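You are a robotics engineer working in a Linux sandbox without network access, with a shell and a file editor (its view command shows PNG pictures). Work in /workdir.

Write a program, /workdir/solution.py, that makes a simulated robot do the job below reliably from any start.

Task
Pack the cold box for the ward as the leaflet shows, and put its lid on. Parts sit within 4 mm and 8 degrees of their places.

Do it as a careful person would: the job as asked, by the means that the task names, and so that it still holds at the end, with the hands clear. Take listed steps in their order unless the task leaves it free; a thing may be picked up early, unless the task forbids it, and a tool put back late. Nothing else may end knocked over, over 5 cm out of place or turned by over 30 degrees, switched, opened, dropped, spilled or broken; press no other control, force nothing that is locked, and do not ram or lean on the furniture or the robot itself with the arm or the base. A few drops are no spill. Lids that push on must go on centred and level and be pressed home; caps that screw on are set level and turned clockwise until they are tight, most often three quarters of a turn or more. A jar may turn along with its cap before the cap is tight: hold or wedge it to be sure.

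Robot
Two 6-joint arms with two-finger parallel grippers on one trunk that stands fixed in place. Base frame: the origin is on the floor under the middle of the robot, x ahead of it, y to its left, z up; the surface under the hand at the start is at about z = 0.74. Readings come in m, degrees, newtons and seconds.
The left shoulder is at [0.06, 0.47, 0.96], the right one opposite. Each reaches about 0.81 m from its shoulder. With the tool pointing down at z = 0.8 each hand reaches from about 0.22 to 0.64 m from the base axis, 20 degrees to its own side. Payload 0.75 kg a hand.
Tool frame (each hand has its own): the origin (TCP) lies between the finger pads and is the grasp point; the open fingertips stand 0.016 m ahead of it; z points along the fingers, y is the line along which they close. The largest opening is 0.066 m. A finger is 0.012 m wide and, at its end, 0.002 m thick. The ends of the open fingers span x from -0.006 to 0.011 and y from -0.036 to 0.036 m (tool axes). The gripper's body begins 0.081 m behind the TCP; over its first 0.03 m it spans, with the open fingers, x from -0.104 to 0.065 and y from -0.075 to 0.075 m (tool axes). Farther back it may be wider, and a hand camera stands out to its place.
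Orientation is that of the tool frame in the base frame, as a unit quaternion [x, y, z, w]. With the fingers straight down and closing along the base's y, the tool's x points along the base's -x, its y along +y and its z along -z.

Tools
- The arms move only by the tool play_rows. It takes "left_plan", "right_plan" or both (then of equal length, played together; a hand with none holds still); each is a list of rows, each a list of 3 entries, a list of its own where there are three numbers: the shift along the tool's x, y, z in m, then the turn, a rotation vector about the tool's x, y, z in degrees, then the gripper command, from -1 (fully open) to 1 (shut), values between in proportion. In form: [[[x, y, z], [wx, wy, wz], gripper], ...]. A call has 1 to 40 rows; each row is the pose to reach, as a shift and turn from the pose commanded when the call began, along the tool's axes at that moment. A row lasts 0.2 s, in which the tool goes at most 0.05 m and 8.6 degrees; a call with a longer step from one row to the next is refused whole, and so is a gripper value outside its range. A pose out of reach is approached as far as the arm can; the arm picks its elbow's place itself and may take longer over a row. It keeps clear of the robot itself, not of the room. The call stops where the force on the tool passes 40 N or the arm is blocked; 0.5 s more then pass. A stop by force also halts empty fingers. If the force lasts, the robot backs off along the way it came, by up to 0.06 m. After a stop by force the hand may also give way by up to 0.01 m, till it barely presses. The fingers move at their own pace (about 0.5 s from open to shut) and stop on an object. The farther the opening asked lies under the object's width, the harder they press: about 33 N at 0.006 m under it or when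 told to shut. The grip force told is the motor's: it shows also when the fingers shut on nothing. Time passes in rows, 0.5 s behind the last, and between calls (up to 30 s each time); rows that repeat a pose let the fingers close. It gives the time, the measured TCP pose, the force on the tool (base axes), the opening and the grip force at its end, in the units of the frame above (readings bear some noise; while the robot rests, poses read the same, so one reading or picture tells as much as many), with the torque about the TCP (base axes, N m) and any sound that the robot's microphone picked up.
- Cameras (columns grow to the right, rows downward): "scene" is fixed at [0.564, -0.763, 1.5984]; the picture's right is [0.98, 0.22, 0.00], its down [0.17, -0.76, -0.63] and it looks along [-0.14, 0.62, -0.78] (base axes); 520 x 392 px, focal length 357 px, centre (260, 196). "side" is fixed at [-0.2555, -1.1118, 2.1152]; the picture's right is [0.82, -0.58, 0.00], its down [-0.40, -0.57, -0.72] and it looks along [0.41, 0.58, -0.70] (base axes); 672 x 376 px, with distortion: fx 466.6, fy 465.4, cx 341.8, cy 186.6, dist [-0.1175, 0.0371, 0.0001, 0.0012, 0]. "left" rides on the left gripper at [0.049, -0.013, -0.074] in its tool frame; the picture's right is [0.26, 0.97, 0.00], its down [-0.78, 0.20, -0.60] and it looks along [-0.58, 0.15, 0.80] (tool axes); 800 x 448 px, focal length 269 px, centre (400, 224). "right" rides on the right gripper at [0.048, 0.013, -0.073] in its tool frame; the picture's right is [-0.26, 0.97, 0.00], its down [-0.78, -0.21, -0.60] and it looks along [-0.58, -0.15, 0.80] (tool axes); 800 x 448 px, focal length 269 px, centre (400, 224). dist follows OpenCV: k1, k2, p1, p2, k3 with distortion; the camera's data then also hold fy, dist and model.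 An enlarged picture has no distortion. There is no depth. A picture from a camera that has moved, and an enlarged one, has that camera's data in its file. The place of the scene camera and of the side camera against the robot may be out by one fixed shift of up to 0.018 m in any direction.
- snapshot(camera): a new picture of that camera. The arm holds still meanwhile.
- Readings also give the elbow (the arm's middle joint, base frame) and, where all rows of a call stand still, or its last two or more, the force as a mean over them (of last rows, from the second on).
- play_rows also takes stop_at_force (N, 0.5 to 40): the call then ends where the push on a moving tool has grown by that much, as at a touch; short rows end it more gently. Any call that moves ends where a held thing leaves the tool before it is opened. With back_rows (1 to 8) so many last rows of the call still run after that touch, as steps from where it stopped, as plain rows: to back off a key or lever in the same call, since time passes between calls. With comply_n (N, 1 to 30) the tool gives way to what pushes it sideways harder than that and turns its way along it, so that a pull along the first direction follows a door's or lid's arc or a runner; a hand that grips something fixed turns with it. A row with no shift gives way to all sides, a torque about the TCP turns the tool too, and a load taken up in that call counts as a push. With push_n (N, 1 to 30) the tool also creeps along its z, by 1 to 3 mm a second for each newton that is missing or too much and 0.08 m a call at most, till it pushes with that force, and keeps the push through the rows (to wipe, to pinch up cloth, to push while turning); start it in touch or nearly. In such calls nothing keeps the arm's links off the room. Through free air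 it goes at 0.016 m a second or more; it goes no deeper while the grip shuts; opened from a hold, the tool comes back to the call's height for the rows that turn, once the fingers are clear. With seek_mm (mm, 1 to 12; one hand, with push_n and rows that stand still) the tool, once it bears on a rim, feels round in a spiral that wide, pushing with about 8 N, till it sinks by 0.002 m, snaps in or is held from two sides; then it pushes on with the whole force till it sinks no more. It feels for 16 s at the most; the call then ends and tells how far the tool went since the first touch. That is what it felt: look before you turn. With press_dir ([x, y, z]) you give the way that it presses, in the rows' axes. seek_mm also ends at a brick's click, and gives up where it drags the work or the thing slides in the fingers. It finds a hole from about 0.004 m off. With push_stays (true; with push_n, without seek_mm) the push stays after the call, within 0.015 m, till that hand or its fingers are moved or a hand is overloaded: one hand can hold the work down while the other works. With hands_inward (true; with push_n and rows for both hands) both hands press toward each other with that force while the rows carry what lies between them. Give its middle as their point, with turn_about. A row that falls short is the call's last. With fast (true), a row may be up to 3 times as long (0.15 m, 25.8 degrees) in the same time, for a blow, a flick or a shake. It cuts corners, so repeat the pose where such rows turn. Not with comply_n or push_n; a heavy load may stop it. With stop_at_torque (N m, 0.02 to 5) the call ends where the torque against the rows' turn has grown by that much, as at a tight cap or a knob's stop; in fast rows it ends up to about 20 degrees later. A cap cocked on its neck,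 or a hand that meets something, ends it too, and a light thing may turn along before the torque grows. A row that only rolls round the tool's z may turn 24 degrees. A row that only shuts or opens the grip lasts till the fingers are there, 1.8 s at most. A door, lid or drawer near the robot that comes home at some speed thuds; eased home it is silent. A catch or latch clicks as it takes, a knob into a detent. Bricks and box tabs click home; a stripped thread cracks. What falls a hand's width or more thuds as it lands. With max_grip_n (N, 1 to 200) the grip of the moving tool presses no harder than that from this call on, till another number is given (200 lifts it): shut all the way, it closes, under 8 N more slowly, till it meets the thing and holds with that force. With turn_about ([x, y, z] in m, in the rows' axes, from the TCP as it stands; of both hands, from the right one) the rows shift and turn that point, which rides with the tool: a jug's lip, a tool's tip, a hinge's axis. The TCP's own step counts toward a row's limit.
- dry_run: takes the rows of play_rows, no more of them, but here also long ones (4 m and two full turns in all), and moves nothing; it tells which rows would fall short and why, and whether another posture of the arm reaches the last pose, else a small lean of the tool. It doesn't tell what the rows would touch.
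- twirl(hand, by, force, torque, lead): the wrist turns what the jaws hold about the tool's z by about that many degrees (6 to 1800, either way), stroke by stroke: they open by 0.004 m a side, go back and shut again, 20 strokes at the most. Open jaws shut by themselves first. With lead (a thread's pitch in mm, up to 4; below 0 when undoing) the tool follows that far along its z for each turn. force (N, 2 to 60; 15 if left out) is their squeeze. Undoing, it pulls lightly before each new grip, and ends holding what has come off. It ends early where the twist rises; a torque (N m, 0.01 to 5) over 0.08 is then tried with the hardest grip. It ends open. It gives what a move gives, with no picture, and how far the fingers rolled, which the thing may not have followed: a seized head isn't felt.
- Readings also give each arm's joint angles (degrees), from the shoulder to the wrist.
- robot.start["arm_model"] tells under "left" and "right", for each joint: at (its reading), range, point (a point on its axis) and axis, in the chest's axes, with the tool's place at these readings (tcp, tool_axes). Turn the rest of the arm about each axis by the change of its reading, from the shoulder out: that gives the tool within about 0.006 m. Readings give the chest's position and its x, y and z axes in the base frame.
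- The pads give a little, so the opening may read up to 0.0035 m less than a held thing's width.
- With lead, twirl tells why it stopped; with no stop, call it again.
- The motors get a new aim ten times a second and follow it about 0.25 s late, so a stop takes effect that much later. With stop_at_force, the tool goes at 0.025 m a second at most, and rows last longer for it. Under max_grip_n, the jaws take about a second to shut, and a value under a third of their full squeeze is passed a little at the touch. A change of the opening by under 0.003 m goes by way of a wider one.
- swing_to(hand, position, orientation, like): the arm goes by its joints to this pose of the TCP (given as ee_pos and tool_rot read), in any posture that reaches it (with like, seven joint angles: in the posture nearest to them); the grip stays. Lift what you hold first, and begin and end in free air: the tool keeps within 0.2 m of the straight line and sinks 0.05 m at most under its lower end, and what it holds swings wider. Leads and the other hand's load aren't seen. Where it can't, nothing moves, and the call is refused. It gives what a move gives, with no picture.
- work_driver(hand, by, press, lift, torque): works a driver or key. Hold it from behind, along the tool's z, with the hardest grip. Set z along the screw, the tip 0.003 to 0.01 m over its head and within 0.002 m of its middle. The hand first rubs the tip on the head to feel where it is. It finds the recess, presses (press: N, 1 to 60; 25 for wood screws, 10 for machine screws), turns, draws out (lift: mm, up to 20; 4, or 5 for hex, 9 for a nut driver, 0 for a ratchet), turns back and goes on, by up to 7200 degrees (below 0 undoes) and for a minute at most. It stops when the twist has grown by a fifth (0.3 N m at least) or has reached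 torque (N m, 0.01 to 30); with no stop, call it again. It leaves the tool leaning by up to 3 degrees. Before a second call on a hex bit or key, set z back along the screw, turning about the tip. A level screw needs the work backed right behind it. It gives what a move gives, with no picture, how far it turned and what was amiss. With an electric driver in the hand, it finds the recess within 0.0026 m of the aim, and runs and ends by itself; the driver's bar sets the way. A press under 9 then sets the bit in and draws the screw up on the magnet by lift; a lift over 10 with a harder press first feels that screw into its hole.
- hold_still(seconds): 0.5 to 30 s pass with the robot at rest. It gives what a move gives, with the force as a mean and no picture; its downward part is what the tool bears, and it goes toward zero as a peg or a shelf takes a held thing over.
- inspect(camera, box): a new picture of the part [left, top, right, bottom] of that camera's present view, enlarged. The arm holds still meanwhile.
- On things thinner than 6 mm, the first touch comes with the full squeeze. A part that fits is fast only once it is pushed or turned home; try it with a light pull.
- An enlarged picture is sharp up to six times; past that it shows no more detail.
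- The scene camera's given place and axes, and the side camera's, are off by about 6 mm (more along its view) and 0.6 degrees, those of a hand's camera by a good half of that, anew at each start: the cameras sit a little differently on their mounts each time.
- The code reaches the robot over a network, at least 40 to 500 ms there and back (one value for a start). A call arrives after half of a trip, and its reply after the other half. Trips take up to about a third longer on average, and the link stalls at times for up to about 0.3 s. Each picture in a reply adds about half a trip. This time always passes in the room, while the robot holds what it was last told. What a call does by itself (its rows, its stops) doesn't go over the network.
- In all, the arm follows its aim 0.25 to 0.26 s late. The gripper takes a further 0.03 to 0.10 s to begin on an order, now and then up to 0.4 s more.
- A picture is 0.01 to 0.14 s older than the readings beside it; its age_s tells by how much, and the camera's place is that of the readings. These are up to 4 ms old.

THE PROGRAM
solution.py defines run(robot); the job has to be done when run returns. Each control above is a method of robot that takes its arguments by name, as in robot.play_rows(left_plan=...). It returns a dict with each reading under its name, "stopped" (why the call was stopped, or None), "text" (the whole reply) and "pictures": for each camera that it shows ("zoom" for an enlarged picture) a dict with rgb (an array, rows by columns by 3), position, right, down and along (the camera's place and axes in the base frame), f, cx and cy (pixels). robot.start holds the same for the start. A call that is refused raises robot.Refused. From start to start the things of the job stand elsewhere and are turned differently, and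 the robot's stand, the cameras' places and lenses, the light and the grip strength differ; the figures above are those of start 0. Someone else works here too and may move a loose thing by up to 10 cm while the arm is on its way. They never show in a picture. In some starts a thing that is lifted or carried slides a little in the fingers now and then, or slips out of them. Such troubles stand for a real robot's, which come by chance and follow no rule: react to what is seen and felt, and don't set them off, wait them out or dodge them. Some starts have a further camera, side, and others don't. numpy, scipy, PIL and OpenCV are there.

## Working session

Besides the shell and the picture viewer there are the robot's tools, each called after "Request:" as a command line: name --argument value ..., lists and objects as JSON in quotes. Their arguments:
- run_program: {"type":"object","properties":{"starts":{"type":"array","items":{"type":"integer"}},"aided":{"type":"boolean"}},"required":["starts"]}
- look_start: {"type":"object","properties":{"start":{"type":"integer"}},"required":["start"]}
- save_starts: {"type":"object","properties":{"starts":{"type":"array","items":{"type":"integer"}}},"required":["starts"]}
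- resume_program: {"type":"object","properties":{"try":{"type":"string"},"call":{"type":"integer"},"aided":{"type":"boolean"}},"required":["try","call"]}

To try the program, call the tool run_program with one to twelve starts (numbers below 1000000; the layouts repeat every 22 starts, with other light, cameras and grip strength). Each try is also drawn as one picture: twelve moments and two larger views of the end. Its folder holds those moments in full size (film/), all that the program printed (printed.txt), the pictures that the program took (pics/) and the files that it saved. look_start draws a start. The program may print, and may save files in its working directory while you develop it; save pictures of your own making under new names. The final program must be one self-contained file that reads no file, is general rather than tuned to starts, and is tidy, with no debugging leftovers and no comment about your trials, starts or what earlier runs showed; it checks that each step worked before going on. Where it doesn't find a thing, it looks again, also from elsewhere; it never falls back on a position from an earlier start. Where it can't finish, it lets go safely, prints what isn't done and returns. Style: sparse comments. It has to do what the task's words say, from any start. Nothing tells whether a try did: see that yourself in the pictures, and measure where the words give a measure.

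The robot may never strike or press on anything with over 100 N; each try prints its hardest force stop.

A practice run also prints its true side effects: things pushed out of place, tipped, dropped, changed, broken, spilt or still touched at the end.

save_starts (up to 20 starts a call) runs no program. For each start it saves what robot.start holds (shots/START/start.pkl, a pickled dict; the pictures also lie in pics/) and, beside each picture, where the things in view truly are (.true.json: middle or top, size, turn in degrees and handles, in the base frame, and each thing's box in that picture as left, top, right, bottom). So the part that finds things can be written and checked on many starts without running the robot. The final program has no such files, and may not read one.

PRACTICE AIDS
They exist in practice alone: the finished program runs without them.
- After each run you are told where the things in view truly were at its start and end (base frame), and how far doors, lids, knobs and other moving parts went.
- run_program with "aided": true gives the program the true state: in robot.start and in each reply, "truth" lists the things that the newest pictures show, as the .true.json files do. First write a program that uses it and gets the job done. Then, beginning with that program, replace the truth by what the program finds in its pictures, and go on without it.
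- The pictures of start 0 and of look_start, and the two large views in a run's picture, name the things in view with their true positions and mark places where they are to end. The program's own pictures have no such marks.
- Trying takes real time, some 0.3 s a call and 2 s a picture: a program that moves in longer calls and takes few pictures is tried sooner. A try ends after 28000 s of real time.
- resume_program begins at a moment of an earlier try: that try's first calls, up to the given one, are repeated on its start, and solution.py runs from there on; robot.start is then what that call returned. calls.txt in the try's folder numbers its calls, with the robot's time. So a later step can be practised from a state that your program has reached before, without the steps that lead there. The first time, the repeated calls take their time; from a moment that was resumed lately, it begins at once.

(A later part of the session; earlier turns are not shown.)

```bash
cd /workdir && cat src/c_parts.py
```

```text
# ---------------------------------------------------------------- the hand and the parts

DOWN = rot("y", 180)
PAD_X = 0.003
TIPS = corners((-0.002, 0, 0.015), (0.009, 0, 0.015))[[0, -1]]
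BODY = [corners((-0.033, -0.077, -0.102), (0.033, 0.077, -0.074)),
        corners((0.03, -0.036, -0.115), (0.067, 0.036, -0.066)),
        corners((-0.104, -0.026, -0.138), (-0.033, 0.026, -0.092)),
        corners((-0.036, -0.036, -0.24), (0.036, 0.036, -0.1))]
BODY_POINTS = np.vstack([lattice(C, n) for C, n in zip(BODY, [(4, 9, 2), (3, 4, 3), (4, 3, 3), (3, 3, 5)])])
HAND_BALLS = [(0, 0, -0.01), (0, 0, -0.15), (0.045, 0, -0.09), (-0.078, 0, -0.115)] + [(0, y, z) for y in (-0.05, 0, 0.05) for z in (-0.05, -0.09)]
WEDGE = np.array([p for x0, x1 in ((-0.021, -0.001), (0.018, 0.0086)) for y0, y1 in ((0.003, -0.0008), (0.0235, 0.0006))
                  for p in ((x0, y0, -0.037), (x1, y1, 0.0145))])
KNUCKLE = corners((-0.027, 0.003, -0.078), (0.022, 0.0265, -0.036))
LUMP = np.array([(0.018 + x, y, z - 0.049) for x, z, _ in ring(0.0115, 0, 8) for y in (0.004, 0.0265)])
FINGER_POINTS = np.vstack([lattice(WEDGE, (4, 2, 9)), lattice(KNUCKLE, (4, 3, 3)), LUMP])


def both_fingers(P, opening):
    return [(P + [0, opening / 2, 0]) * [1, side, 1] for side in (1, -1)]


def finger_solids(opening):
    return [planes(P) for C in (WEDGE, KNUCKLE, LUMP) for P in both_fingers(C, opening)]


def hand_points(opening):
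    return np.vstack(both_fingers(FINGER_POINTS, opening) + [BODY_POINTS])


def fingertips(opening):
    edges = [Edge(P, "black", keep=lambda P: P[:, 2] > -0.012) for P in both_fingers(np.array(
        [(x, y, 0.014) for x in (-0.00095, 0.0086) for y in (-0.00075, 0.00045)]
        + [(-0.0124, 0.0022, -0.02), (0.0141, 0.0022, -0.02), (-0.015, 0.0161, -0.02), (0.0151, 0.0161, -0.02)]), opening)]
    return Shape(edges, [], (0, 0, 0))


class Kind(Shape):
    """A part's looks and bulk, and how it is held. Its frame has the origin in the middle of its foot."""

    def __init__(self, name, count, edges, slabs, markers, paint, turns, spots, lowest, pitches, lying=None):
        self.slabs = np.array([s + (0.0,) * (7 - len(s)) for s in slabs])
        outlines = [prism(*s, n=3) for s in self.slabs]
        self.points = np.unique(np.vstack(outlines).round(4), axis=0)
        self.height, self.radius = self.points[:, 2].max(), norm(self.points[:, :2], axis=1).max()
        self.skin = np.vstack([lattice(corners(P.min(0), P.max(0)), 2 + (np.ptp(P, axis=0) / 0.02).astype(int)) for P in outlines])
        super().__init__(edges, [planes(P) for P in outlines], (0, 0, 0.7 * self.height))
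        self.name, self.count, self.markers, self.paint, self.turns = name, count, markers.split(), paint, turns
        self.rests = [np.eye(4)] + ([] if lying is None else [lying @ pose((0, 0, -self.height / 2))])
        self.widths = np.array([width for _, width in spots])
        self.pitches, self.round = np.asarray(pitches, float), len(spots) > 16
        G = np.array([T for T, _ in spots])[:, None] @ DOWN @ rot("y", -self.pitches) @ pose((-PAD_X, 0, -0.005))
        self.grasps = raised(G, np.maximum(lowest - xf(G, TIPS)[..., 2].min(-1), 0) - 0.02 * (np.abs(self.pitches) > 110))
        usable = [[distance(xf(g, hand_points(w + 0.012)), self.slabs).min() > 0.001 for g in row]
                  for row, w in zip(self.grasps, self.widths)]
        self.effort = np.where(usable, (G[..., 2, 1] / 0.09) ** 2, np.inf)

    def levelled(self, T):
        """The nearest pose in which the part rests on level ground."""
        up = T[2, :3]
        down = unit(up * [1, 1, 0]) if self.turns > 2 and abs(up[2]) < 0.7 else np.sign(up) * (np.abs(up) == np.abs(up).max())
        return turned(T, self.centre, down, UP)

    def squared(self, hold, point):
        """A pose in the hand after the pads have centred the part at this point of it."""
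        across = hold[1, :3]
        hold = turned(hold, point, unit(across * [1, 1, 0] if self.round else np.rint(across * [1, 1, 0])), np.array([0.0, 1, 0]))
        return shifted(hold, xf(hold, point) * [0, -1, 0])


def around(z, width, step):
    return [(at(0, 0, z, a), width) for a in range(0, 360, step)]


def outward(n=40):
    return ring(1.0, 0.0, n)


TILTS, ALL_TILTS = np.arange(-52.5, 53, 7.5), np.arange(-135, 136, 7.5)
RIM, FLOOR, RIBS, FOAM, SOCKET, PLUG = 0.1, 0.014, 0.068, 0.0298, 0.025, 0.008
HOLES, SLOT = [(0.03, 0.03), (-0.03, 0.03), (-0.03, -0.03)], (0.03, -0.03)
SHELL = prism(0.106, 0.076, 0, RIM, 0.014)
PACK_BODY = filleted(0.0099, 0.057, 0, 0.0566, 0.005, 0.0049)
LOGGER_BODY = filleted(0.015, 0.006, 0, 0.06, 0.0029, 0.0022)
FOAM_BODY = prism(0.0625, 0.0585, 0, FOAM, 0.0078)
POST = np.vstack([drum(0.0079, FOAM, 0.0705), ring(0.0064, 0.072)])
PACK_CAP = np.vstack([drum(0.0084, 0.0566, 0.073), ring(0.0074, 0.074)])
VIAL_CAP = np.vstack([drum(0.011, 0.055, 0.0573), ring(0.0103, 0.058)])
HANDLE = np.vstack([prism(0.0358, 0.0083, 0.0435, 0.0455), prism(0.0353, 0.0078, 0.045, 0.046),
                    prism(0.0342, 0.0065, 0.0222, 0.04)])

BOX = Kind(
    "cold box", 1,
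    [Edge(SHELL, "blue"), Edge(rounded(0.0921, 0.0622, 0.0002, RIM)[::-1], "blue", "grey", UP)],
    [(0.008, 0.062, 0, RIM, 0, x, 0) for x in (-0.098, 0.098)] + [(0.092, 0.008, 0, RIM, 0, 0, y) for y in (-0.068, 0.068)]
    + [(0.008, 0.008, 0, RIM, 0.008, x, y) for x in (-0.096, 0.096) for y in (-0.066, 0.066)] + [(0.09, 0.06, 0, FLOOR)],
    "blue", [(SHELL, 1), (rounded(0.092, 0.062, 0.001, RIM), 0)], 2,
    [(at(x, y, 0.086, a), 0.016) for x in (-0.04, 0, 0.04) for y in (-0.068, 0.068) for a in (0, 180)]
    + [(at(x, 0, 0.086, a), 0.016) for x in (-0.098, 0.098) for a in (90, 270)], 0.076, np.arange(-30, 31, 7.5))
PACK = Kind(
    "cool pack", 2,
    [Edge(PACK_BODY, "cyan"), Edge(PACK_CAP, "white", "cyan|board", extra=True)]
    + [Edge(PACK_CAP, "grey", "grey", shade=s, extra=True) for s in (1, -1)],
    [(0.0099, 0.057, 0, 0.0566, 0.005), (0.0084, 0.0084, 0.0566, 0.074, 0.0084)],
    "cyan", [(PACK_BODY, 1), (PACK_CAP, 0)], 2, around(0.066, 0.0168, 15), 0.0585, np.arange(-90, 91, 7.5),
    pose((0, 0, 0.01)) @ rot("y", 90))
INSERT = Kind(
    "vial insert", 1,
    [Edge(FOAM_BODY, "foam"), Edge(POST, "white", "foam"), Edge(rounded(0.01924, 0.0086, 0.0024, 0.03, *SLOT), "yellow", None, UP, line=True)]
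    + [Edge(ring(0.016, FOAM, 40, *xy), "foam", "foam", UP, shade=-1) for xy in HOLES],
    [(0.0625, 0.0585, 0, FOAM, 0.0078), (0.0079, 0.0079, FOAM, 0.072, 0.0079)],
    "dark foam", [(FOAM_BODY, 1), (POST, 0), (rounded(0.02, 0.012, 0.002, FOAM, 0.03, -0.034), 0)], 1,
    around(0.057, 0.0158, 15), 0.04, TILTS)
VIAL = Kind(
    "vial", 3,
    [Edge(VIAL_CAP, "orange"), Edge(ring(0.0151, 0.0262), "orange", "grey", outward(), extra=True),
     Edge(ring(0.0151, 0.0363)[::-1], "orange", "grey", outward()[::-1], extra=True)],
    [(0.015, 0.015, 0, 0.042, 0.015), (0.0103, 0.0103, 0.042, 0.058, 0.0103)],
    "orange", [(drum(0.015, 0, 0.026), 0), (drum(0.015, 0.026, 0.036), 1), (drum(0.015, 0.036, 0.042), 0), (VIAL_CAP, 1)], 24,
    around(0.036, 0.03, 15), SOCKET + 0.003, ALL_TILTS, pose((0, 0, 0.015)) @ rot("y", 90))
LOGGER = Kind(
    "logger", 1, [Edge(LOGGER_BODY, "yellow")], [(0.015, 0.006, 0, 0.06, 0.0029)], "yellow", [(LOGGER_BODY, 1)], 2,
    [(at(0, 0, 0.046, a), 0.03 if a % 180 else 0.012) for a in range(0, 360, 90)], SOCKET + 0.008, ALL_TILTS,
    pose((0, 0, 0.006)) @ rot("x", -90))
LID = Kind(
    "lid", 1,
    [Edge(rounded(0.106, 0.076, 0.014, 0.0222), "white", None, UP, shade=1), Edge(HANDLE, "blue"),
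     Edge(prism(0.106, 0.076, 0.0085, 0.0222, 0.014), "grey", "board|blue", extra=True)],
    [(0.106, 0.076, PLUG, 0.0222, 0.014), (0.0342, 0.0065, 0.0222, 0.046), (0.088, 0.058, 0, PLUG)],
    "blue", [(HANDLE, 1)], 2, [(T @ rot("x", a), w) for T, w in around(0.035, 0.014, 180) for a in (0, -7, 7, -14, 14)], 0.026, np.arange(-37.5, 38, 7.5))
KINDS = [BOX, LID, INSERT, PACK, VIAL, LOGGER]


class Part:
    def __init__(self, kind, T):
        self.kind, self.T = kind, T
        self.seat, self.seen, self.misses = None, None, np.zeros(kind.effort.shape)

    @property
    def centre(self):
        return xf(self.T, (0, 0, self.kind.height / 2))

    def solids(self, grow=0.0):
        return moved(self.T, self.kind.solids, grow)


# ---------------------------------------------------------------- finding parts

def in_work_area(P):
    return (P[..., 0] > 0.2) & (P[..., 0] < 0.8) & (np.abs(P[..., 1]) < 0.8)


def open_pixels(view, z, others):
    """Where the picture shows the work area at this height with nothing known in front of it."""
    w, h = view.size // 5
    uv = (np.stack(np.meshgrid(np.arange(w), np.arange(h)), -1).reshape(-1, 2) + 0.5) * view.size / (w, h) - 0.5
    P = view.on_plane(uv, z)
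    ok = in_work_area(P)
    ok[ok] = ~hidden(view.eye, P[ok], view.blockers + list(others))
    return cv2.resize(ok.reshape(h, w).astype(np.float32), tuple(view.size), interpolation=cv2.INTER_LINEAR) > 0.9


def match(view, kind, signed, poses):
    """Slides each pose till its painted silhouette covers the kind's colour; gives (score, pose), best first."""
    uv = np.vstack([view.project(xf(T, P)) for T in poses[::2] for P, _ in kind.paint])
    middle, half = (uv.min(0) + uv.max(0)) / 2, min(np.ptp(uv, axis=0).max() / 2, 500)
    k = min(1.0, 20 / half)
    n, slide = int(2 * half * k) + 10, int(0.7 * half * k) + 2
    origin = middle * k - n / 2
    small = cv2.resize(signed, None, fx=k, fy=k, interpolation=cv2.INTER_AREA)
    shift = np.c_[np.eye(2), slide - origin - (k - 1) / 2]
    window = cv2.warpAffine(small, shift, (n + 2 * slide,) * 2)
    out = []
    for T in poses:
        paint = np.zeros((n, n), np.uint8)
        for P, value in kind.paint[::1 if xf(inv(T), view.eye)[2] > 0.03 else -1]:
            outline = np.clip(view.project(xf(T, P)) * k - origin, -500, 500)
            cv2.fillConvexPoly(paint, cv2.convexHull((outline * 16).astype(np.int32)), value, shift=4)
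        template = 2.0 * paint.astype(np.float32) - cv2.dilate(paint, np.ones((7, 7)))
        scores = cv2.matchTemplate(window, template, cv2.TM_CCORR) / max(np.abs(template).sum(), 1)
        _, score, _, place = cv2.minMaxLoc(scores)
        c = xf(T, kind.centre)
        out.append((score, shifted(T, view.on_plane(view.project(c) + (np.array(place) - slide) / k, c[2]) - c)))
    return sorted(out, key=lambda x: -x[0])


def blobs(view, kind, others, z):
    """Patches of a kind's colour that are about its size: where they are, and a map that is positive on them."""
    free = open_pixels(view, z - 0.01, others)
    size = np.prod(np.sort(np.ptp(next(P for P, value in kind.paint if value), axis=0))[1:])
    for marker in kind.markers:
        signed = (2 * view.colour(marker) - 1) * free
        mask = cv2.morphologyEx((signed > 0).astype(np.uint8), cv2.MORPH_CLOSE, np.ones((3, 3)))
        _, _, stats, centres = cv2.connectedComponentsWithStats(mask)
        for i in 1 + np.argsort(-stats[1:, 4])[:10]:
            p = view.on_plane(centres[i], z)
            if stats[i, 4] >= 25 and 0.08 < stats[i, 4] * (view.depth(p) / view.f) ** 2 / size < 6:
                yield p, signed


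def spot(view, kind, others=(), level=TABLE + 0.003, tilt=2.5):
    """Fits of the parts of one kind that a picture shows, apart from the solids known."""
    info, found = spread(0.02, 0.002 * tilt, tilt, 10), []
    for p, signed in blobs(view, kind, others, level + kind.height / 2):
        if any(norm(xf(F.T, kind.centre) - p) < kind.radius + 0.02 for F in found):
            continue
        for _ in range(3 if kind is BOX else 1):
            poses = [at(p[0], p[1], level, yaw) @ rest for rest in kind.rests
                     for yaw in range(0, 360 // (kind.turns if rest is kind.rests[0] else 1), 15)]
            guesses = match(view, kind, signed, poses)
            p = guesses[0][1][:3, 3]
        tried, fits = [], []
        for score, T in guesses:
            if score > max(0.25, guesses[0][0] - 0.2) and len(tried) < 4 and all(gap(T, U)[1] > 40 for U in tried):
                tried.append(T)
                fits.append(fit([view], kind, T, info, others, 0.003 + 0.15 * kind.radius))
        fits = [F for F in fits if F.good(0.55, 8 + kind.radius * view.f / view.depth(p) / 3)]
        if fits:
            found.append(max(fits, key=lambda F: F.merit))
    return found
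```

```bash
cd /workdir && cat src/d_arm.py
```

```text
# ---------------------------------------------------------------- the arms

UPPER, FOREARM, HAND = np.array([0.06, 0.0, 0.3]), 0.3, 0.1998
BEND = np.degrees(np.arctan2(UPPER[0], UPPER[2]))
JOINTS = "zyyzyz"
LONGEST = 0.602

# What may differ between the read and the true arm: joint zeros, give under load, and the hand's seat.
DOUBTS = np.array([0.7, 1.0, 1.0, 3.0, 3.0, 3.0] + [1.0, 1.0, 1.5, 1.5] + [0.004] * 3 + [0.008] * 3)


class Stuck(Exception):
    pass


class Slipped(Exception):
    pass


def links(shoulder, q):
    """Frames behind each joint, and the tool's."""
    T, out = pose(shoulder), []
    for i, step in enumerate([(0, 0, 0), UPPER, (0, 0, 0), (0, 0, FOREARM), (0, 0, 0), (0, 0, HAND)]):
        T = T @ rot(JOINTS[i], q[..., i])
        out.append(T)
        T = T @ pose(step)
    return out + [T]


def joints(shoulder, T):
    """Joint angles for tool poses, drawn in where they lie too far out, and how far that is."""
    w = T[..., :3, 3] - HAND * T[..., :3, 2] - shoulder
    r, z, a = np.hypot(w[..., 0], w[..., 1]), w[..., 2], norm(UPPER)
    short = np.maximum(r - np.sqrt(np.maximum(LONGEST ** 2 - z * z, 0.01)), 0)
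    r = r - short
    e = np.arccos(np.clip((r * r + z * z - a * a - FOREARM ** 2) / (2 * a * FOREARM), -1, 1))
    lean = np.arctan2(r, z) - np.arctan2(FOREARM * np.sin(e), a + FOREARM * np.cos(e))
    turn, lean, e = np.degrees([np.arctan2(w[..., 1], w[..., 0]), lean, e])
    M = rot("y", -lean - e) @ rot("z", -turn) @ T
    wrist = np.degrees([np.arctan2(M[..., 1, 2], M[..., 0, 2]), np.arccos(np.clip(M[..., 2, 2], -1, 1)),
                        np.arctan2(M[..., 2, 1], -M[..., 2, 0])])
    return np.stack([turn, lean - BEND, e + BEND, *wrist], -1), short


def strain(q, short):
    """How awkward postures are; infinite where they will not do."""
    elbow, roll, pitch, spin = q[..., 2], np.abs(q[..., 3]), q[..., 4], np.abs(q[..., 5])
    cost = ((np.maximum(55 - elbow, 0) / 18) ** 2 + (np.maximum(42 - pitch, 0) / 14) ** 2 + (roll / 70) ** 2
            + (spin / 200) ** 2 + (np.maximum(spin - 145, 0) / 15) ** 2 + (np.maximum(pitch - 105, 0) / 10) ** 2)
    fine = (short == 0) & (elbow < 150) & (pitch > 14) & (pitch < 120) & (roll < 130) & (spin < 166) & (np.abs(q[..., 0]) < 115)
    return np.where(fine, cost, np.inf)


def loads(q):
    """Gravity's lever on shoulder, elbow, forearm and wrist, about 1 at the most."""
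    s1, s2 = np.sin(np.radians(q[..., 1] + BEND)), np.sin(np.radians(q[..., 1] + q[..., 2]))
    c2, (_, _, _, s3, s4, _), (_, _, _, c3, c4, _) = (np.cos(np.radians(q[..., 1] + q[..., 2])),
                                                     np.moveaxis(np.sin(np.radians(q)), -1, 0), np.moveaxis(np.cos(np.radians(q)), -1, 0))
    out = s2 * c4 + c2 * c3 * s4
    return np.stack([0.62 * s1 + 0.42 * s2 + 0.07 * out, 0.9 * s2 + 0.15 * out, -s2 * s3 * s4, s2 * c3 * c4 + c2 * s4], -1)


def ease(n):
    t = np.arange(1, n + 1) / n
    return t * t * (3 - 2 * t)


class Arm:
    def __init__(self, robot, side):
        start = robot.start
        self.robot, self.side, self.sign = robot, side, 1 if side == "left" else -1
        self.shoulder = np.add(start["chest position"], start["arm_model"][side]["point"][1])
        self.errors = np.zeros(len(DOUBTS))
        self.held = self.hold = self.first_hold = self.pinch = None
        self.read(start)
        self.aperture = self.opening
        self.given_mount = inv(self.nominal(self.q)) @ camera_pose(start["pictures"][side])
        self.mount = self.given_mount
        self.lens = View(start["pictures"][side])
        self.home = self.solve(self.station(0.34, 0.5, 1.02, -90, -10))[0]
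        self.play = np.zeros(6)
        self.aim = self.nominal(self.order(self.q, self.play))

    def nominal(self, q):
        return links(self.shoulder, q)[-1]

    def station(self, x, y, z, yaw, pitch):
        """A tool pose given for the left arm, mirrored for the right."""
        return at(x, y * self.sign, z, yaw * self.sign) @ DOWN @ rot("y", -pitch)

    def body(self, q=None):
        """Centres of balls of about 0.03 m that fill the forearm and the hand."""
        frames = links(self.shoulder, self.q if q is None else q)
        forearm = [(0, 0, z) for z in np.arange(0, FOREARM + 0.01, 0.05)]
        return np.concatenate([xf(frames[2], forearm), xf(frames[-1], HAND_BALLS)], -2)

    def read(self, reply):
        T = pose(reply[self.side + "_ee_pos"], Rotation.from_quat(reply[self.side + "_tool_rot"]).as_matrix())
        self.settle(T)
        self.opening = reply[self.side + "_grip_width"]

    def settle(self, T):
        q, short = joints(self.shoulder, T)
        self.q, self.overreach = q, T[:3, 3] - self.nominal(q)[:3, 3]

    def flex(self, q):
        out = self.errors[:6] + 0 * q
        out[..., 1:5] += self.errors[6:10] * loads(q)
        return out

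    @property
    def seat(self):
        return pose(self.errors[10:13], expm(self.errors[13:16]))

    def true(self, q):
        return self.nominal(q + self.flex(q)) @ self.seat

    @property
    def tool(self):
        return shifted(self.true(self.q), self.overreach)

    def solve(self, T):
        """Joint readings at which the tool truly has these poses, and by how much they are out of reach."""
        bent, short = joints(self.shoulder, T @ inv(self.seat))
        return bent - self.flex(bent - self.flex(bent)), short

    def strain(self, T):
        return strain(*self.solve(T))

    def friction(self, q):
        """Sag and dead band of each joint, in degrees."""
        load = loads(q)[..., :1]
        return load * [0, 1.45, 0, 0, 0, 0] + [0, 0, 0.45, 0, 0, 0], load * [0, 0.95, 0, 0, 0, 0] + [0.3, 0, 0.5, 0.18, 0.15, 0.22]

    def order(self, q, play):
        sag, band = self.friction(q)
        return q - sag + band * play

    def send(self, poses, **options):
        D = inv(self.aim) @ np.array(poses)
        turns = Rotation.from_matrix(D[:, :3, :3]).as_rotvec(degrees=True)
        grip = float(np.clip(1 - self.aperture / 0.033, -1, 1))
        rows = [[d[:3, 3].tolist(), w.tolist(), grip] for d, w in zip(D, turns)]
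        reply = self.robot.play_rows(**{self.side + "_plan": rows}, **options)
        self.read(reply)
        self.aim = poses[-1]
        if reply["stopped"] or options:
            self.forget_aim()
        if self.held is not None and self.aperture == 0 and self.opening < 0.005:
            raise Slipped
        return reply

    def forget_aim(self):
        self.play = np.zeros(6)
        self.aim = self.nominal(self.order(self.q, self.play))

    def follow(self, path, touching=False):
        """Goes through these joint readings, leading each joint by its dead band. False if stopped on the way."""
        before, last, play, poses = self.q, self.q, self.play, [self.aim]
        for q in path:
            play = np.clip(play + (q - last) / 0.08, -1, 1)
            T, last, A = self.nominal(self.order(q, play)), q, poses[-1]
            n = int(max(np.divide(gap(A, T), (0.048, 8.3)))) + 1
            poses += [blend(A, T, (k + 1) / n) for k in range(n)]
        poses = poses[1:]
        while poses:
            n = next((k for k, T in enumerate(poses[:40]) if gap(T, self.aim)[1] > 170), 40)
            if self.send(poses[:n])["stopped"]:
                return False
            poses = poses[n:]
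        self.play = play
        if not touching:
            sag, band = self.friction(self.q)
            left = np.clip((self.order(last, play) - self.q + sag) / band, -1, 1)
            self.play = np.where(((self.q - before) * play > 0.3) & (np.abs(play) == 1), play, left)
            self.aim = self.nominal(self.order(self.q, self.play))
        return True

    def line(self, goal, step=0.012, touching=False):
        """A straight line of the true tool, at about this many m a row."""
        n = int(max(np.divide(gap(self.tool, goal), (step, 250 * step)))) + 2
        return self.trace(np.array([blend(self.tool, goal, t) for t in ease(n)]), touching)

    def trace(self, poses, touching=False):
        return self.follow(np.unwrap(np.vstack([self.q, self.solve(poses)[0]]), period=360, axis=0)[1:], touching)

    def relax(self):
        """Takes the command back to where the arm has come to rest, so that it no longer presses."""
        A, B = self.aim, self.nominal(self.order(self.q, 0))
        n = int(max(np.divide(gap(A, B), (0.01, 4)))) + 1
        self.send([blend(A, B, t) for t in ease(n)])
        self.forget_aim()

    def press(self, force, seconds, **options):
        down = inv(self.nominal(self.q))[:3, :3] @ -UP
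        return self.send([self.aim] * int(5 * seconds), push_n=force, press_dir=down.tolist(), **options)

    def reach(self, goal, within=0.001, step=0.012, tries=3, point=(0, 0, 0)):
        """Like line, with corrections till a point on the tool is where it should be."""
        for _ in range(tries):
            if not self.line(goal, step):
                return False
            if norm((xf(self.tool, point) - xf(goal, point)) * [1, 1, 0.5]) < within:
                break
        return True

    def swing(self, stations):
        """Goes by the joints through these postures."""
        Q = np.vstack([self.q, stations])
        fine = np.vstack([a + np.linspace(0, 1, 12, endpoint=False)[:, None] * (b - a) for a, b in zip(Q, Q[1:])] + [Q[-1]])
        T = self.nominal(fine)
        steps = [max(np.divide(gap(A, B), (0.042, 7.6))) for A, B in zip(T, T[1:])]
        run = np.concatenate([[0], np.cumsum(np.maximum(steps, np.abs(np.diff(fine, axis=0)).max(1) / 12) + 1e-9)])
        n = int(run[-1]) + 4
        speed = np.cumsum(np.minimum(np.minimum(np.arange(1, n + 1) / 2, (np.arange(n, 0, -1) / 4) ** 1.5), 1))
        return self.follow(np.stack([np.interp(speed / speed[-1] * run[-1], run, x) for x in fine.T], 1))

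    def grip(self, aperture):
        self.aperture = float(np.clip(aperture, 0, 0.066))
        self.send([self.aim] * 3)

    def solids(self, grow=0.0):
        return moved(self.tool, finger_solids(self.opening) + [planes(C) for C in BODY], grow)

    def picture(self):
        pic = self.robot.snapshot(camera=self.side)["pictures"][self.side]
        self.settle(camera_pose(pic) @ inv(self.given_mount))
        view = View(pic, self.tool @ self.mount)
        view.arm, view.q, view.opening = self, self.q, self.opening
        self.place(view)
        return view

    def would_see(self, q, points, solids):
        self.lens.q, self.lens.opening = q, self.opening
        self.place(self.lens)
        return self.lens.sees(points, solids)

    def place(self, view):
        """Sets a picture's pose by the present calibration."""
        T = self.true(view.q)
        view.T, view.blockers = T @ self.mount, moved(T, finger_solids(view.opening), 0.002)

    def see_load(self, view, others):
        """Measures how the held part sits in the hand; False if the picture does not show it there."""
        kind, tool = self.held.kind, self.true(view.q)
        T = tool @ self.hold
        axes = np.array([np.cross(tool[:3, 1], T[:3, 2]), tool[:3, 1], T[:3, 2]])
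        lever = np.kron(np.eye(2), axes)
        lever[:3, 3:] = np.cross(xf(T, self.pinch) - xf(T, kind.centre), axes)
        for slide, swing, doubt in ((0.002, 1.5, 0.005), (0.008, 12, 0.014)):
            doubts = [slide, 0.0006, slide, *np.radians([0.8, swing, 2 * swing if kind.round else 0.8])]
            F = fit([view], kind, T, lever.T @ np.diag(1 / np.square(doubts)) @ lever, others, doubt, tool @ self.first_hold)
            if DEBUG: DEBUG("load", self, view, F)
            if F.good(0.7, 30):
                self.hold = inv(tool) @ F.T
                if slide > 0.002:
                    self.first_hold = self.hold
                return True
        return False

    def find_fingers(self, views):
        """Corrects the camera's mount by where its pictures show the fingertips."""
        seen = [View({"rgb": v.rgb, "f": v.f, "cx": v.c[0] + 0.5, "cy": v.c[1] + 0.5}, self.given_mount) for v in views]
        F = fit(seen, fingertips(views[0].opening), np.eye(4), spread(0.003, 0.003, 0.2, 0.2), doubt=0.006)
        if F.good(0.5, 40):
            self.mount = inv(F.T) @ self.given_mount


class Calibration:
    """Learns the arms' errors from pictures of the box, which stands level on the table."""

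    def __init__(self, arms):
        self.arms, self.places, self.sightings = arms, [], []
        self.box_moved()

    def box_moved(self):
        self.fresh = True

    @property
    def box(self):
        x, y, yaw = self.places[-1]
        return at(x, y, TABLE, np.degrees(yaw))

    def add(self, view, F):
        if self.fresh:
            self.places.append(np.array([*F.T[:2, 3], np.radians(yaw_of(F.T))]))
            self.fresh = False
        k = len(self.places) - 1
        if any(s[0] is view.arm and s[2] == k and np.abs(s[1] - view.q).max() < 7 for s in self.sightings):
            return
        lever = np.eye(6)
        lever[:3, 3:] = np.cross(np.eye(3), view.eye - xf(F.T, BOX.centre)).T
        doubt = lever @ np.linalg.inv(F.info + spread(1, 1, 90, 90)) @ lever.T + np.linalg.inv(spread(0.0012, 0.0012, 0.3, 0.3))
        turn = 180 * (abs(wrap(yaw_of(F.T) - np.degrees(self.places[k][2]))) > 90)
        self.sightings.append((view.arm, view.q, k, rot("z", turn) @ inv(F.T) @ view.T, np.linalg.inv(np.linalg.cholesky(doubt))))
        self.solve()

    def solve(self):
        m = len(DOUBTS)
        weights = np.concatenate([1 / DOUBTS ** 2] * 2 + [np.full(3 * len(self.places), 1e-3)])
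        for step in range(4):
            H = np.diag(weights)
            g = -weights * np.concatenate([a.errors for a in self.arms] + [np.zeros(3 * len(self.places))])
            for arm, q, k, camera, whiten in self.sightings:
                frames = np.array(links(arm.shoulder, q + arm.flex(q)))
                tool, (x, y, yaw) = frames[-1] @ arm.seat, self.places[k]
                model, seen = tool @ arm.mount, at(x, y, TABLE, np.degrees(yaw)) @ camera
                p, R = model[:3, 3], tool[:3, :3].T
                axes = np.array([T[:3, "xyz".index(a)] for T, a in zip(frames, JOINTS)])
                own = np.radians(np.hstack([np.cross(axes, p - frames[:6, :3, 3]), axes]))
                own = np.vstack([own, own[1:5] * loads(q)[:, None], np.hstack([R, 0 * R]), np.hstack([np.cross(R, p - tool[:3, 3]), R])])
                J, i = np.zeros((6, len(H))), m * self.arms.index(arm)
                J[:, i:i + m] = own.T
                J[:, 2 * m + 3 * k:2 * m + 3 * k + 3] = -np.array([[1, 0, 0, 0, 0, 0], [0, 1, 0, 0, 0, 0], [y - p[1], p[0] - x, 0, 0, 0, 1]]).T
                J, r = whiten @ J, whiten @ np.concatenate([seen[:3, 3] - p, logm(seen[:3, :3] @ model[:3, :3].T)])
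                w = 1 / (1 + r @ r / 20) if step else 1.0
                H, g = H + w * J.T @ J, g + w * J.T @ r
            d = np.linalg.solve(H, g)
            for i, arm in enumerate(self.arms):
                arm.errors = arm.errors + d[m * i:m * i + m]
            self.places = list(np.array(self.places) + d[2 * m:].reshape(-1, 3))
```

```bash
cd /workdir && cat src/e_scene.py src/f_plan.py
```

```text
# ---------------------------------------------------------------- what stands where

CELL = 0.01
CELLS = np.stack(np.meshgrid(np.arange(0.15, 0.8, CELL), np.arange(-0.7, 0.7, CELL), [TABLE], indexing="ij"), -1)[:, :, 0]


def average(poses, weights):
    w = np.divide(weights, np.sum(weights))
    return pose(w @ np.array(poses)[:, :3, 3], Rotation.from_matrix(np.array(poses)[:, :3, :3]).mean(w).as_matrix())


class Scene:
    def __init__(self, arms):
        self.arms, self.parts, self.box = arms, [], None
        self.calibration = Calibration(arms)
        self.bare = np.zeros(CELLS.shape[:2])

    def of(self, kind):
        return [p for p in self.parts if p.kind is kind]

    def standing(self, without=()):
        return [p for p in self.parts if p not in without and all(p is not a.held for a in self.arms)]

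    def solids(self, without=(), grow=0.0):
        return [S for p in self.standing(without) for S in p.solids(grow)]

    def find_box(self, views):
        found = [(v, F) for v in views for F in spot(v, BOX, level=TABLE, tilt=6)]
        groups = [[(v, G) for v, G in found if gap(F.T, G.T)[0] < 0.08] for _, F in found]
        group = max(groups, key=lambda g: sum(F.count * F.share for _, F in g), default=[])
        if len(group) < 2:
            return
        self.calibration.box_moved()
        for view, F in sorted(group, key=lambda x: -x[1].count):
            self.calibration.add(view, F)
        for view in views:
            view.arm.place(view)
            F = fit([view], BOX, self.calibration.box, spread(0.02, 0.02, 3, 3), doubt=0.025)
            if F.good(0.6, 90):
                self.calibration.add(view, F)
        for view in views:
            view.arm.place(view)
        self.box = Part(BOX, self.calibration.box)
        self.parts = [self.box] + [p for p in self.parts if p.kind is not BOX]

    def label_side(self, views):
        """Positive where the box's label is on its -y side, negative where on the other."""
        P = np.array([(x, -0.076, z) for x in np.linspace(-0.05, 0.05, 11) for z in np.linspace(0.037, 0.068, 5)])
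        votes = 0.0
        for view in views:
            for side in (1, -1):
                W = xf(self.box.T, P * [1, side, 1])
                facing = unit(view.eye - W) @ self.box.T[:3, 1] * -side
                ok = view.sees(W, self.solids([self.box])) & (facing > 0.25)
                if ok.sum() > 15:
                    blue = sample(view.colour("blue"), view.project(W[ok])) > 0.3
                    votes += side * (facing[ok] * (1 - 2 * blue)).sum() / len(P)
        return votes

    def support(self, kind, T, views, others):
        """How well the pictures bear out a part at this pose, and the pose that they suggest."""
        score, poses, weights = 0.0, [], []
        for view in views:
            if view.sees(xf(T, [kind.centre]), others)[0] or kind.radius > 0.05 and view.inside(xf(T, kind.centre)):
                F = fit([view], kind, T, spread(0.01, 0.003, 2.5, 6), others, 0.009)
                score += F.count * (1 - 0.5 / max(F.share, 0.25))
                if F.good(0.5, 10):
                    poses.append(F.T)
                    weights.append(F.merit / view.depth(xf(T, kind.centre)) ** 2)
        return (score, average(poses, weights)) if poses else (0.0, T)

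    def search(self, kind, views):
        """Adds the missing parts of a kind that the pictures show."""
        others, guesses = self.solids(), []
        for F in sorted((F for v in views for F in spot(v, kind, others)), key=lambda F: -F.merit):
            if sum(gap(F.T, T)[0] < 0.012 and F.T[:3, 2] @ T[:3, 2] > 0.9 for T in guesses) < 2:
                guesses.append(F.T)
        for score, T in sorted((self.support(kind, T, views, others) for T in guesses), key=lambda x: -x[0]):
            part = Part(kind, T)
            apart = all(norm(part.centre - p.centre) > 0.028 for p in self.of(kind))
            if score > 4 + 200 * kind.radius and apart and len(self.of(kind)) < kind.count:
                self.parts.append(part)

    def put_box(self, T):
        self.box.T = T
        for part in self.parts:
            if part.seat is not None:
                part.T = T @ part.seat.T

    def see_box(self, view, loads, doubt):
        """Refits the box, also if it has been moved, and learns from it."""
        others, old = self.solids([self.box]) + loads, BOX.levelled(self.box.T)
        old[2, 3] = TABLE
        F = fit([view], BOX, old, spread(doubt, 0.006, 1.5, 200 * doubt), others, doubt)
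        if not F.good(0.7, 60) and len(measure(view, BOX, old, 3, others)[0]) > 80:
            F = max(spot(view, BOX, loads, TABLE) + [F], key=lambda F: F.merit)
            F.T = F.T @ rot("z", 180 * (F.T[:3, 0] @ old[:3, 0] < 0))
        if DEBUG: DEBUG("box", view.arm, view, F)
        if F.good(0.7, 60):
            if gap(F.T, old)[0] > 0.02:
                self.calibration.box_moved()
            relative = inv(view.T) @ F.T
            if F.count > 120:
                self.calibration.add(view, F)
                view.arm.place(view)
            self.put_box(view.T @ relative)
            self.box.seen = view

    def see_part(self, part, view, loads):
        kind, others = part.kind, self.solids([part]) + loads
        tilt = 3 if kind.radius > 0.05 else 1.2
        F = fit([view], kind, part.T, spread(0.008, 0.004, tilt, 8), others, 0.011, kind.levelled(part.T))
        if DEBUG: DEBUG("part", view.arm, view, F, part)
        if F.good(0.65, 12 + 300 * kind.radius):
            part.T, part.seen = F.T, view

    def update(self, view, doubt=0.012):
        """Brings the box and the loose parts near a camera up to date."""
        loads = [S for a in self.arms if a.held for S in moved(a.tool @ a.hold, a.held.kind.solids, 0.004)]
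        loads += [S for a in self.arms if a is not view.arm for S in a.solids(0.01)]
        if norm(self.box.centre - view.eye) < 0.45:
            self.see_box(view, loads, doubt)
        for part in sorted(self.standing([self.box]), key=lambda p: norm(p.centre - view.eye)):
            if part.seat is None and norm(part.centre - view.eye) < 0.3 and view.inside(part.centre):
                self.see_part(part, view, loads)
        if not any(a.held for a in self.arms):
            self.map_ground(view)

    def map_ground(self, view):
        """Gathers where the table is bare, and where the boards and its near edge are."""
        P = CELLS.reshape(-1, 3)
        ok = view.inside(P) & (norm(P - view.eye, axis=1) < 0.65)
        ok[ok] = view.sees(P[ok], self.solids(grow=0.008))
        if ok.any():
            rgb = sample(view.smooth, view.project(P[ok]))
            taken = (view.likeness(rgb, "board") > 0.15) | (P[ok, 0] < 0.25) & (rgb.max(1) < 0.45 * view.white[2])
            self.bare[ok.reshape(self.bare.shape)] += (1 - 2.5 * taken) / norm(P[ok] - view.eye, axis=1) ** 2

    def room(self, least):
        """A function that tells how far points are from ground not known to be bare."""
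        far = cv2.distanceTransform((self.bare > least).astype(np.uint8), cv2.DIST_L2, 5) * CELL

        def lookup(P):
            i = np.clip(np.rint((P - CELLS[0, 0])[..., :2] / CELL).astype(int), 0, np.subtract(far.shape, 1))
            return far[i[..., 0], i[..., 1]]
        return lookup


# ---------------------------------------------------------------- planning

APPROACH, HOVER, CARRY = 0.06, RIM + 0.025, 0.04
SLACK, RELEASE = 0.024, 0.009
REGRASP = 3.0


def clearance(P, parts):
    """Least distance from each set of points to the parts, up to 0.04 m."""
    flat = P.reshape(-1, 3)
    d = np.full(len(flat), 0.04)
    for part in parts:
        near = np.flatnonzero(((flat - part.centre) ** 2).sum(1) < (np.hypot(part.kind.radius, part.kind.height / 2) + 0.04) ** 2)
        d[near] = np.minimum(d[near], distance(xf(inv(part.T), flat[near]), part.kind.slabs))
    return d.reshape(P.shape[:-1]).min(-1)


def crowding(paths, openings, parts, margin, ground=TABLE, least=0.0015):
    """Cost of the nearness of the hand to the parts and the table, for arrays of poses that it passes."""
    c = np.zeros(openings.shape)
    for opening in np.unique(openings):
        some, P = openings == opening, hand_points(opening)
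        W = [xf(G[some], P) for G in paths]
        c[some] = np.min([clearance(w, parts) for w in W] + [W[0][:, P[:, 2] < -0.02, 2].min(1) - ground - 0.004], 0)
    return np.where(c < least, np.inf, (2 * np.maximum(1 - c / margin, 0)) ** 2)


def posture(arm, G, rise):
    """Cost of holding something at these tool poses and above them."""
    return arm.strain(G) + 0.5 * arm.strain(raised(G, rise)) + ((180 - tilt_of(G)) / 35) ** 2


def grasp_poses(kind, T):
    """Tool poses for a part, lifted where the fingertips would meet the ground, and what that costs."""
    G = T @ kind.grasps
    tips = xf(G, TIPS)[..., 2].min(-1) - np.abs(G[..., 2, 1]) * (kind.widths[:, None] + SLACK) / 2
    lift = np.maximum(xf(T, kind.points)[:, 2].min() + 0.002 - tips, 0)
    return raised(G, lift), np.where(np.abs(G[..., 2, 1]) < 0.35, kind.effort + (lift / 0.005) ** 2, np.inf)


def table_costs(arm, kind, T, parts=None, only=True):
    """Cost of each grasp for taking a part from this pose or leaving it there; without parts, a quick guess."""
    G, cost = grasp_poses(kind, T)
    ok = np.isfinite(cost) & only & (tilt_of(G) > 120)
    cost = np.where(ok, cost, np.inf)
    cost[ok] += posture(arm, G[ok], CARRY) + 0.3 * arm.strain(backed(G[ok], APPROACH))
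    if parts is not None:
        ok = np.isfinite(cost)
        paths = [backed(G[ok], d) for d in (0, 0.02, 0.04, APPROACH)] + [raised(G[ok], CARRY)]
        cost[ok] += crowding(paths, (kind.widths[:, None] + 0 * ok)[ok] + SLACK, parts, 0.012)
    return cost


def folded(kind, cost):
    """Costs of grasps with the part turned the best of its equal ways."""
    return np.min([np.roll(cost, k * len(cost) // kind.turns, 0) for k in range(kind.turns)], 0)


class Seat:
    """A part's place in the box's frame; guides is the height above it at which the part meets a narrow entry."""

    def __init__(self, kind, T, guides, neighbours):
        self.kind, self.T, self.guides, self.part = kind, T, guides, None
        self.neighbours = [Part(BOX, np.eye(4))] + [Part(s.kind, s.T) for s in neighbours]
        self.rise = HOVER - T[2, 3]
        self.ease = np.where(np.abs(kind.pitches) < 46, kind.effort + (np.minimum(kind.pitches, 0) / 20) ** 2, np.inf)
        ok = np.isfinite(self.ease)
        self.ease[ok] += self.crowding(T @ kind.grasps[ok], (kind.widths[:, None] + 0 * ok)[ok])

    def crowding(self, G, widths, least=0.0015):
        return crowding([raised(G, dz) for dz in (0, 0.01, 0.025)], widths + RELEASE, self.neighbours, 0.007, 0, least)

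    def costs(self, arm, box):
        cost, ok = self.ease.copy(), np.isfinite(self.ease)
        cost[ok] += posture(arm, box @ self.T @ self.kind.grasps[ok], self.rise)
        return folded(self.kind, cost)


def seats_of_box():
    seats = [Seat(PACK, at(x, 0, FLOOR), [RIBS - FLOOR], []) for x in (-0.0785, 0.0785)]
    seats.append(Seat(INSERT, at(0, 0, FLOOR), [RIM - FLOOR, RIBS - FLOOR], seats))
    level = FLOOR + FOAM - SOCKET
    vials = [Part(VIAL, at(*xy, level)) for xy in HOLES]
    seats += [Seat(VIAL, v.T, [SOCKET], seats + [u for u in vials if u is not v]) for v in vials]
    seats.append(Seat(LOGGER, at(*SLOT, level), [SOCKET], seats))
    return seats + [Seat(LID, at(0, 0, RIM - PLUG), [PLUG], [])]


class Move:
    """Taking a part with one grasp and leaving it at a pose on the table, or with none, in its seat."""

    def __init__(self, arm, part, costs, target=None):
        self.arm, self.part, self.target, self.cost = arm, part, target, costs.min()
        self.index = np.unravel_index(costs.argmin(), costs.shape)
        self.width = part.kind.widths[self.index[0]]


def drag_path(A, B, n=10):
    """Poses of the box on its way: first towards the robot, then sideways and round."""
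    turn, way = wrap(yaw_of(B) - yaw_of(A)), (B - A)[:3, 3]
    return np.array([shifted(A @ rot("z", turn * t ** 3), way * [t * (2 - t), t ** 3, 0]) for t in np.linspace(0, 1, n)])


class Planner:
    def __init__(self, scene):
        self.scene, self.arms, self.seats = scene, scene.arms, seats_of_box()
        self.box_goal, self.reserved = None, []

    def free(self, kind):
        return [s for s in self.seats if s.kind is kind and s.part is None]

    def seat_costs(self, arm, kind):
        box = self.scene.box.T if self.box_goal is None else self.box_goal
        return np.min([s.costs(arm, box) for s in self.free(kind)], 0)

    def choose(self, kind):
        """The best next move that brings a part of this kind to its seat, or nearer to it."""
        parts = [p for p in self.scene.of(kind) if p.seat is None]
        picks = [(a, p, table_costs(a, kind, p.T, self.scene.standing([p])) + p.misses) for p in parts for a in self.arms]
        moves = [Move(a, p, c + self.seat_costs(a, kind)) for a, p, c in picks]
        if min(m.cost for m in moves) > REGRASP + 2:
            moves += self.stagings(*min(picks, key=lambda x: x[2].min()))
        return min(moves, key=lambda m: m.cost)

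    def best_seat(self, arm):
        """The free seat that suits a held part as it sits in the hand, and its pose there in the box's frame."""
        kind, best = arm.held.kind, (np.inf, None, None)
        count = 72 if kind.turns > 2 else kind.turns
        for seat in self.free(kind):
            goals = seat.T @ rot("z", np.arange(count) * 360 / count)
            G = goals @ inv(arm.hold)
            cost = seat.crowding(G, np.full(count, arm.opening + 0.003), -0.002) + posture(arm, self.scene.box.T @ G, seat.rise)
            best = min(best, (cost.min(), seat, goals[cost.argmin()]), key=lambda x: x[0])
        return best[1:]

    def aside(self, part):
        picks = [(a, part, table_costs(a, part.kind, part.T, self.scene.standing([part])) + part.misses) for a in self.arms]
        return min((m for pick in picks for m in self.stagings(*pick)), key=lambda m: m.cost, default=None)

    def free_spots(self, part, rest):
        """Some points on the bare table, each with the yaws at which a part has room there."""
        room, others = self.scene.room(0), self.scene.standing([part]) + self.reserved
        P, yaws = CELLS[10:42:3, 26:115:4].reshape(-1, 3), np.arange(0, 360, 30)
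        for p in P[np.argsort(np.sin(np.arange(len(P)) * 12.9))]:
            W = xf(pose(p) @ rot("z", yaws) @ rest, part.kind.skin)
            ok = (room(W).min(1) > 0.022) & (np.abs(W[..., 1]).max(1) < 0.5)
            if ok.any() and (clearance(W[ok], others) > 0.035).any():
                yield p, yaws[ok][clearance(W[ok], others) > 0.035]

    def stagings(self, arm, part, pick):
        """Moves that leave a part on the table, where it is easier to take it on to its seat."""
        kind, others = part.kind, self.scene.standing([part]) + self.reserved
        if not np.isfinite(pick.min()):
            return []
        stand = np.where(np.abs(kind.pitches) < 53, 2 * REGRASP + (kind.pitches / 35) ** 2, np.inf)
        onward = {a: np.minimum(self.seat_costs(a, kind), stand) for a in self.arms}

        def move(T, parts, after):
            cost = pick + table_costs(arm, kind, T, parts, pick < pick.min() + 6)
            rest = after(T, parts) if np.isfinite(cost.min()) else 0
            return Move(arm, part, cost + rest + REGRASP + 2 * norm(T[:3, 3] - part.T[:3, 3]), T)

        def after(T, parts):
            return min((table_costs(a, kind, T, parts, c < np.inf) + c).min() for a, c in onward.items())

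        for rest in kind.rests:
            moves, period = [], 360 // (kind.turns if rest is kind.rests[0] else 1)
            for p, yaws in itertools.islice(self.free_spots(part, rest), 45):
                known = functools.cache(lambda yaw: after(at(*p, yaw) @ rest, None))
                moves += [move(at(*p, yaw) @ rest, None, lambda *_: known(yaw % period)) for yaw in yaws]
            moves = [move(m.target, others, after) for m in sorted(moves, key=lambda m: m.cost)[:12]]
            if any(np.isfinite(m.cost) for m in moves):
                return moves
        return []

    def box_plan(self, fixed=()):
        """Where to drag the box so that both hands work well in it: (move, parts in the way), or None to leave it."""
        scene, box = self.scene, self.scene.box
        loose = [p for p in scene.standing([box]) if p.seat is None]
        picks = {(a, p): table_costs(a, p.kind, p.T) for a in self.arms for p in loose}
        holds = {a: table_costs(a, BOX, box.T, loose) + box.misses for a in self.arms}
        rough = scene.room(-1e-9)
        outline = lattice(corners((-0.102, -0.072, 0.012), (0.102, 0.072, 0.012)), (15, 11, 1))[:165]

        def work(T):
            total = 0.0
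            for seat in (s for s in self.seats if s.part is None):
                costs = {a: seat.costs(a, T) for a in self.arms}
                direct = [(picks[a, p] + costs[a]).min() - min(picks[b, p].min() for b in self.arms)
                          for a in self.arms for p in loose if p.kind is seat.kind and np.isfinite(picks[a, p].min())]
                total += min(direct + [REGRASP + c.min() for c in costs.values()] + [50])
            return total

        best, least = None, work(box.T) - 1.5
        for x, y, turn in itertools.product(np.arange(0.3, 0.43, 0.03), np.arange(-0.16, 0.17, 0.04), range(-60, 61, 15)):
            path = drag_path(box.T, at(x, y, TABLE, yaw_of(box.T) + turn))
            swept = xf(path, outline)
            room = rough(swept).min(1)
            if room[-1] < 0.025 or room.min() < min(0.015, room[0]):
                continue
            gaps = [(p, clearance(swept, [p])) for p in loose]
            in_way = [p for p, c in gaps if c[1:].min() < min(0.018, c[0] - 0.002) or c[-1] < 0.025]
            cost = (turn / 45) ** 2 + sum(1.5 + 25 * p.kind.radius + 100 * (p in fixed) for p in in_way)
            moves = [Move(a, box, c + 0.5 * table_costs(a, BOX, path[-1], only=np.isfinite(c)), path[-1]) for a, c in holds.items()]
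            move = min(moves, key=lambda m: m.cost)
            cost += 0.3 * move.cost
            if cost < least and cost + work(path[-1]) < least:
                best, least = (move, in_way), cost + work(path[-1])
        return best

    def margins(self, arm, Q):
        """How far the hand and its load keep from everything at these postures."""
        P = hand_points(max(arm.opening, arm.aperture))
        if arm.held is not None:
            P = np.vstack([P, xf(arm.hold, arm.held.kind.skin)])
        W = xf(arm.true(Q), P)
        other = next(a for a in self.arms if a is not arm).body()
        mine = arm.body(Q)
        apart = norm(mine[:, :, None] - other, axis=-1).min((1, 2)) - 0.075
        far_side = (0.72 + 0.5 * (W[..., 2] - TABLE) - W[..., 0]).min(1)
        return np.min([clearance(W, self.scene.standing()), W[..., 2].min(1) - TABLE - 0.01, apart, far_side], 0)

    def route(self, arm, goal):
        """Postures by which the arm gets to a goal posture clear of everything."""
        def above(q):
            Q = arm.solve(raised(np.array([arm.true(q)] * 3), np.array([0.04, 0.09, 0.15])))[0]
            return [[]] + [[x] for x in Q[np.isfinite(strain(Q, 0))]]

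        best, most = None, -np.inf
        options = sorted(itertools.product(enumerate(above(arm.q)), enumerate(above(goal))), key=lambda x: x[0][0] + x[1][0])
        for stations in [a + b + [goal] for (_, a), (_, b) in options] + [above(arm.q)[-1] + [arm.home] + above(goal)[-1] + [goal]]:
            Q = np.array([arm.q] + stations)
            Q = np.vstack([np.linspace(a, b, 3 + int(np.abs(b - a) @ [0.6, 0.6, 0.5, 0.2, 0.25, 0.1])) for a, b in zip(Q, Q[1:])])
            c, p = self.margins(arm, Q), arm.true(Q)[:, :3, 3]
            need = np.min([0.03 + 0 * c] + [c[k] - 0.003 + 0.15 * norm(p - p[k], axis=1) for k in (0, -1)], 0)
            if (c - need).min() >= 0:
                return stations
            if (c - need).min() > most:
                best, most = stations, (c - need).min()
        return best

    def viewpoint(self, arms, points, span, shun=(), without=(), slant=0):
        """An arm and a posture from which its camera sees the points well, from about this far."""
        target, solids, best = points.mean(0), self.scene.solids(without, -0.002), (np.inf, None, None)
        turns = (rot("z", np.arange(0.0, 360, 15))[:, None] @ DOWN @ rot("y", -np.arange(-25.0, 51, 15))).reshape(-1, 4, 4)
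        for arm in arms:
            solids_now = solids + next(a for a in self.arms if a is not arm).solids()
            aims = xf(arm.mount, span * unit(np.array([(u, -0.3, 1.0) for u in (-0.4, 0.0, 0.4)])))
            T = np.vstack([shifted(turns, target - turns[:, :3, :3] @ aim) for aim in aims])
            Q, short = arm.solve(T)
            cost = strain(Q, np.maximum(short - 0.06, 0)) + 20 * short + np.abs(Q - arm.q).max(1) / 150
            sight = unit((T @ arm.mount)[:, :3, 3] - target)
            cost += ((np.degrees(np.arccos(sight[:, 2])) - slant) / 30) ** 2 + sum(3 * (sight @ s > 0.9) for s in shun)
            order = [k for k in np.argsort(cost)[:60] if np.isfinite(cost[k])]
            for k, margin in zip(order, self.margins(arm, Q[order]) if order else []):
                if margin > 0.03 and cost[k] < best[0]:
                    total = cost[k] + 8 * (1 - arm.would_see(Q[k], points, solids_now).mean())
                    best = min(best, (total, arm, Q[k]), key=lambda x: x[0])
        return best[1:]
```

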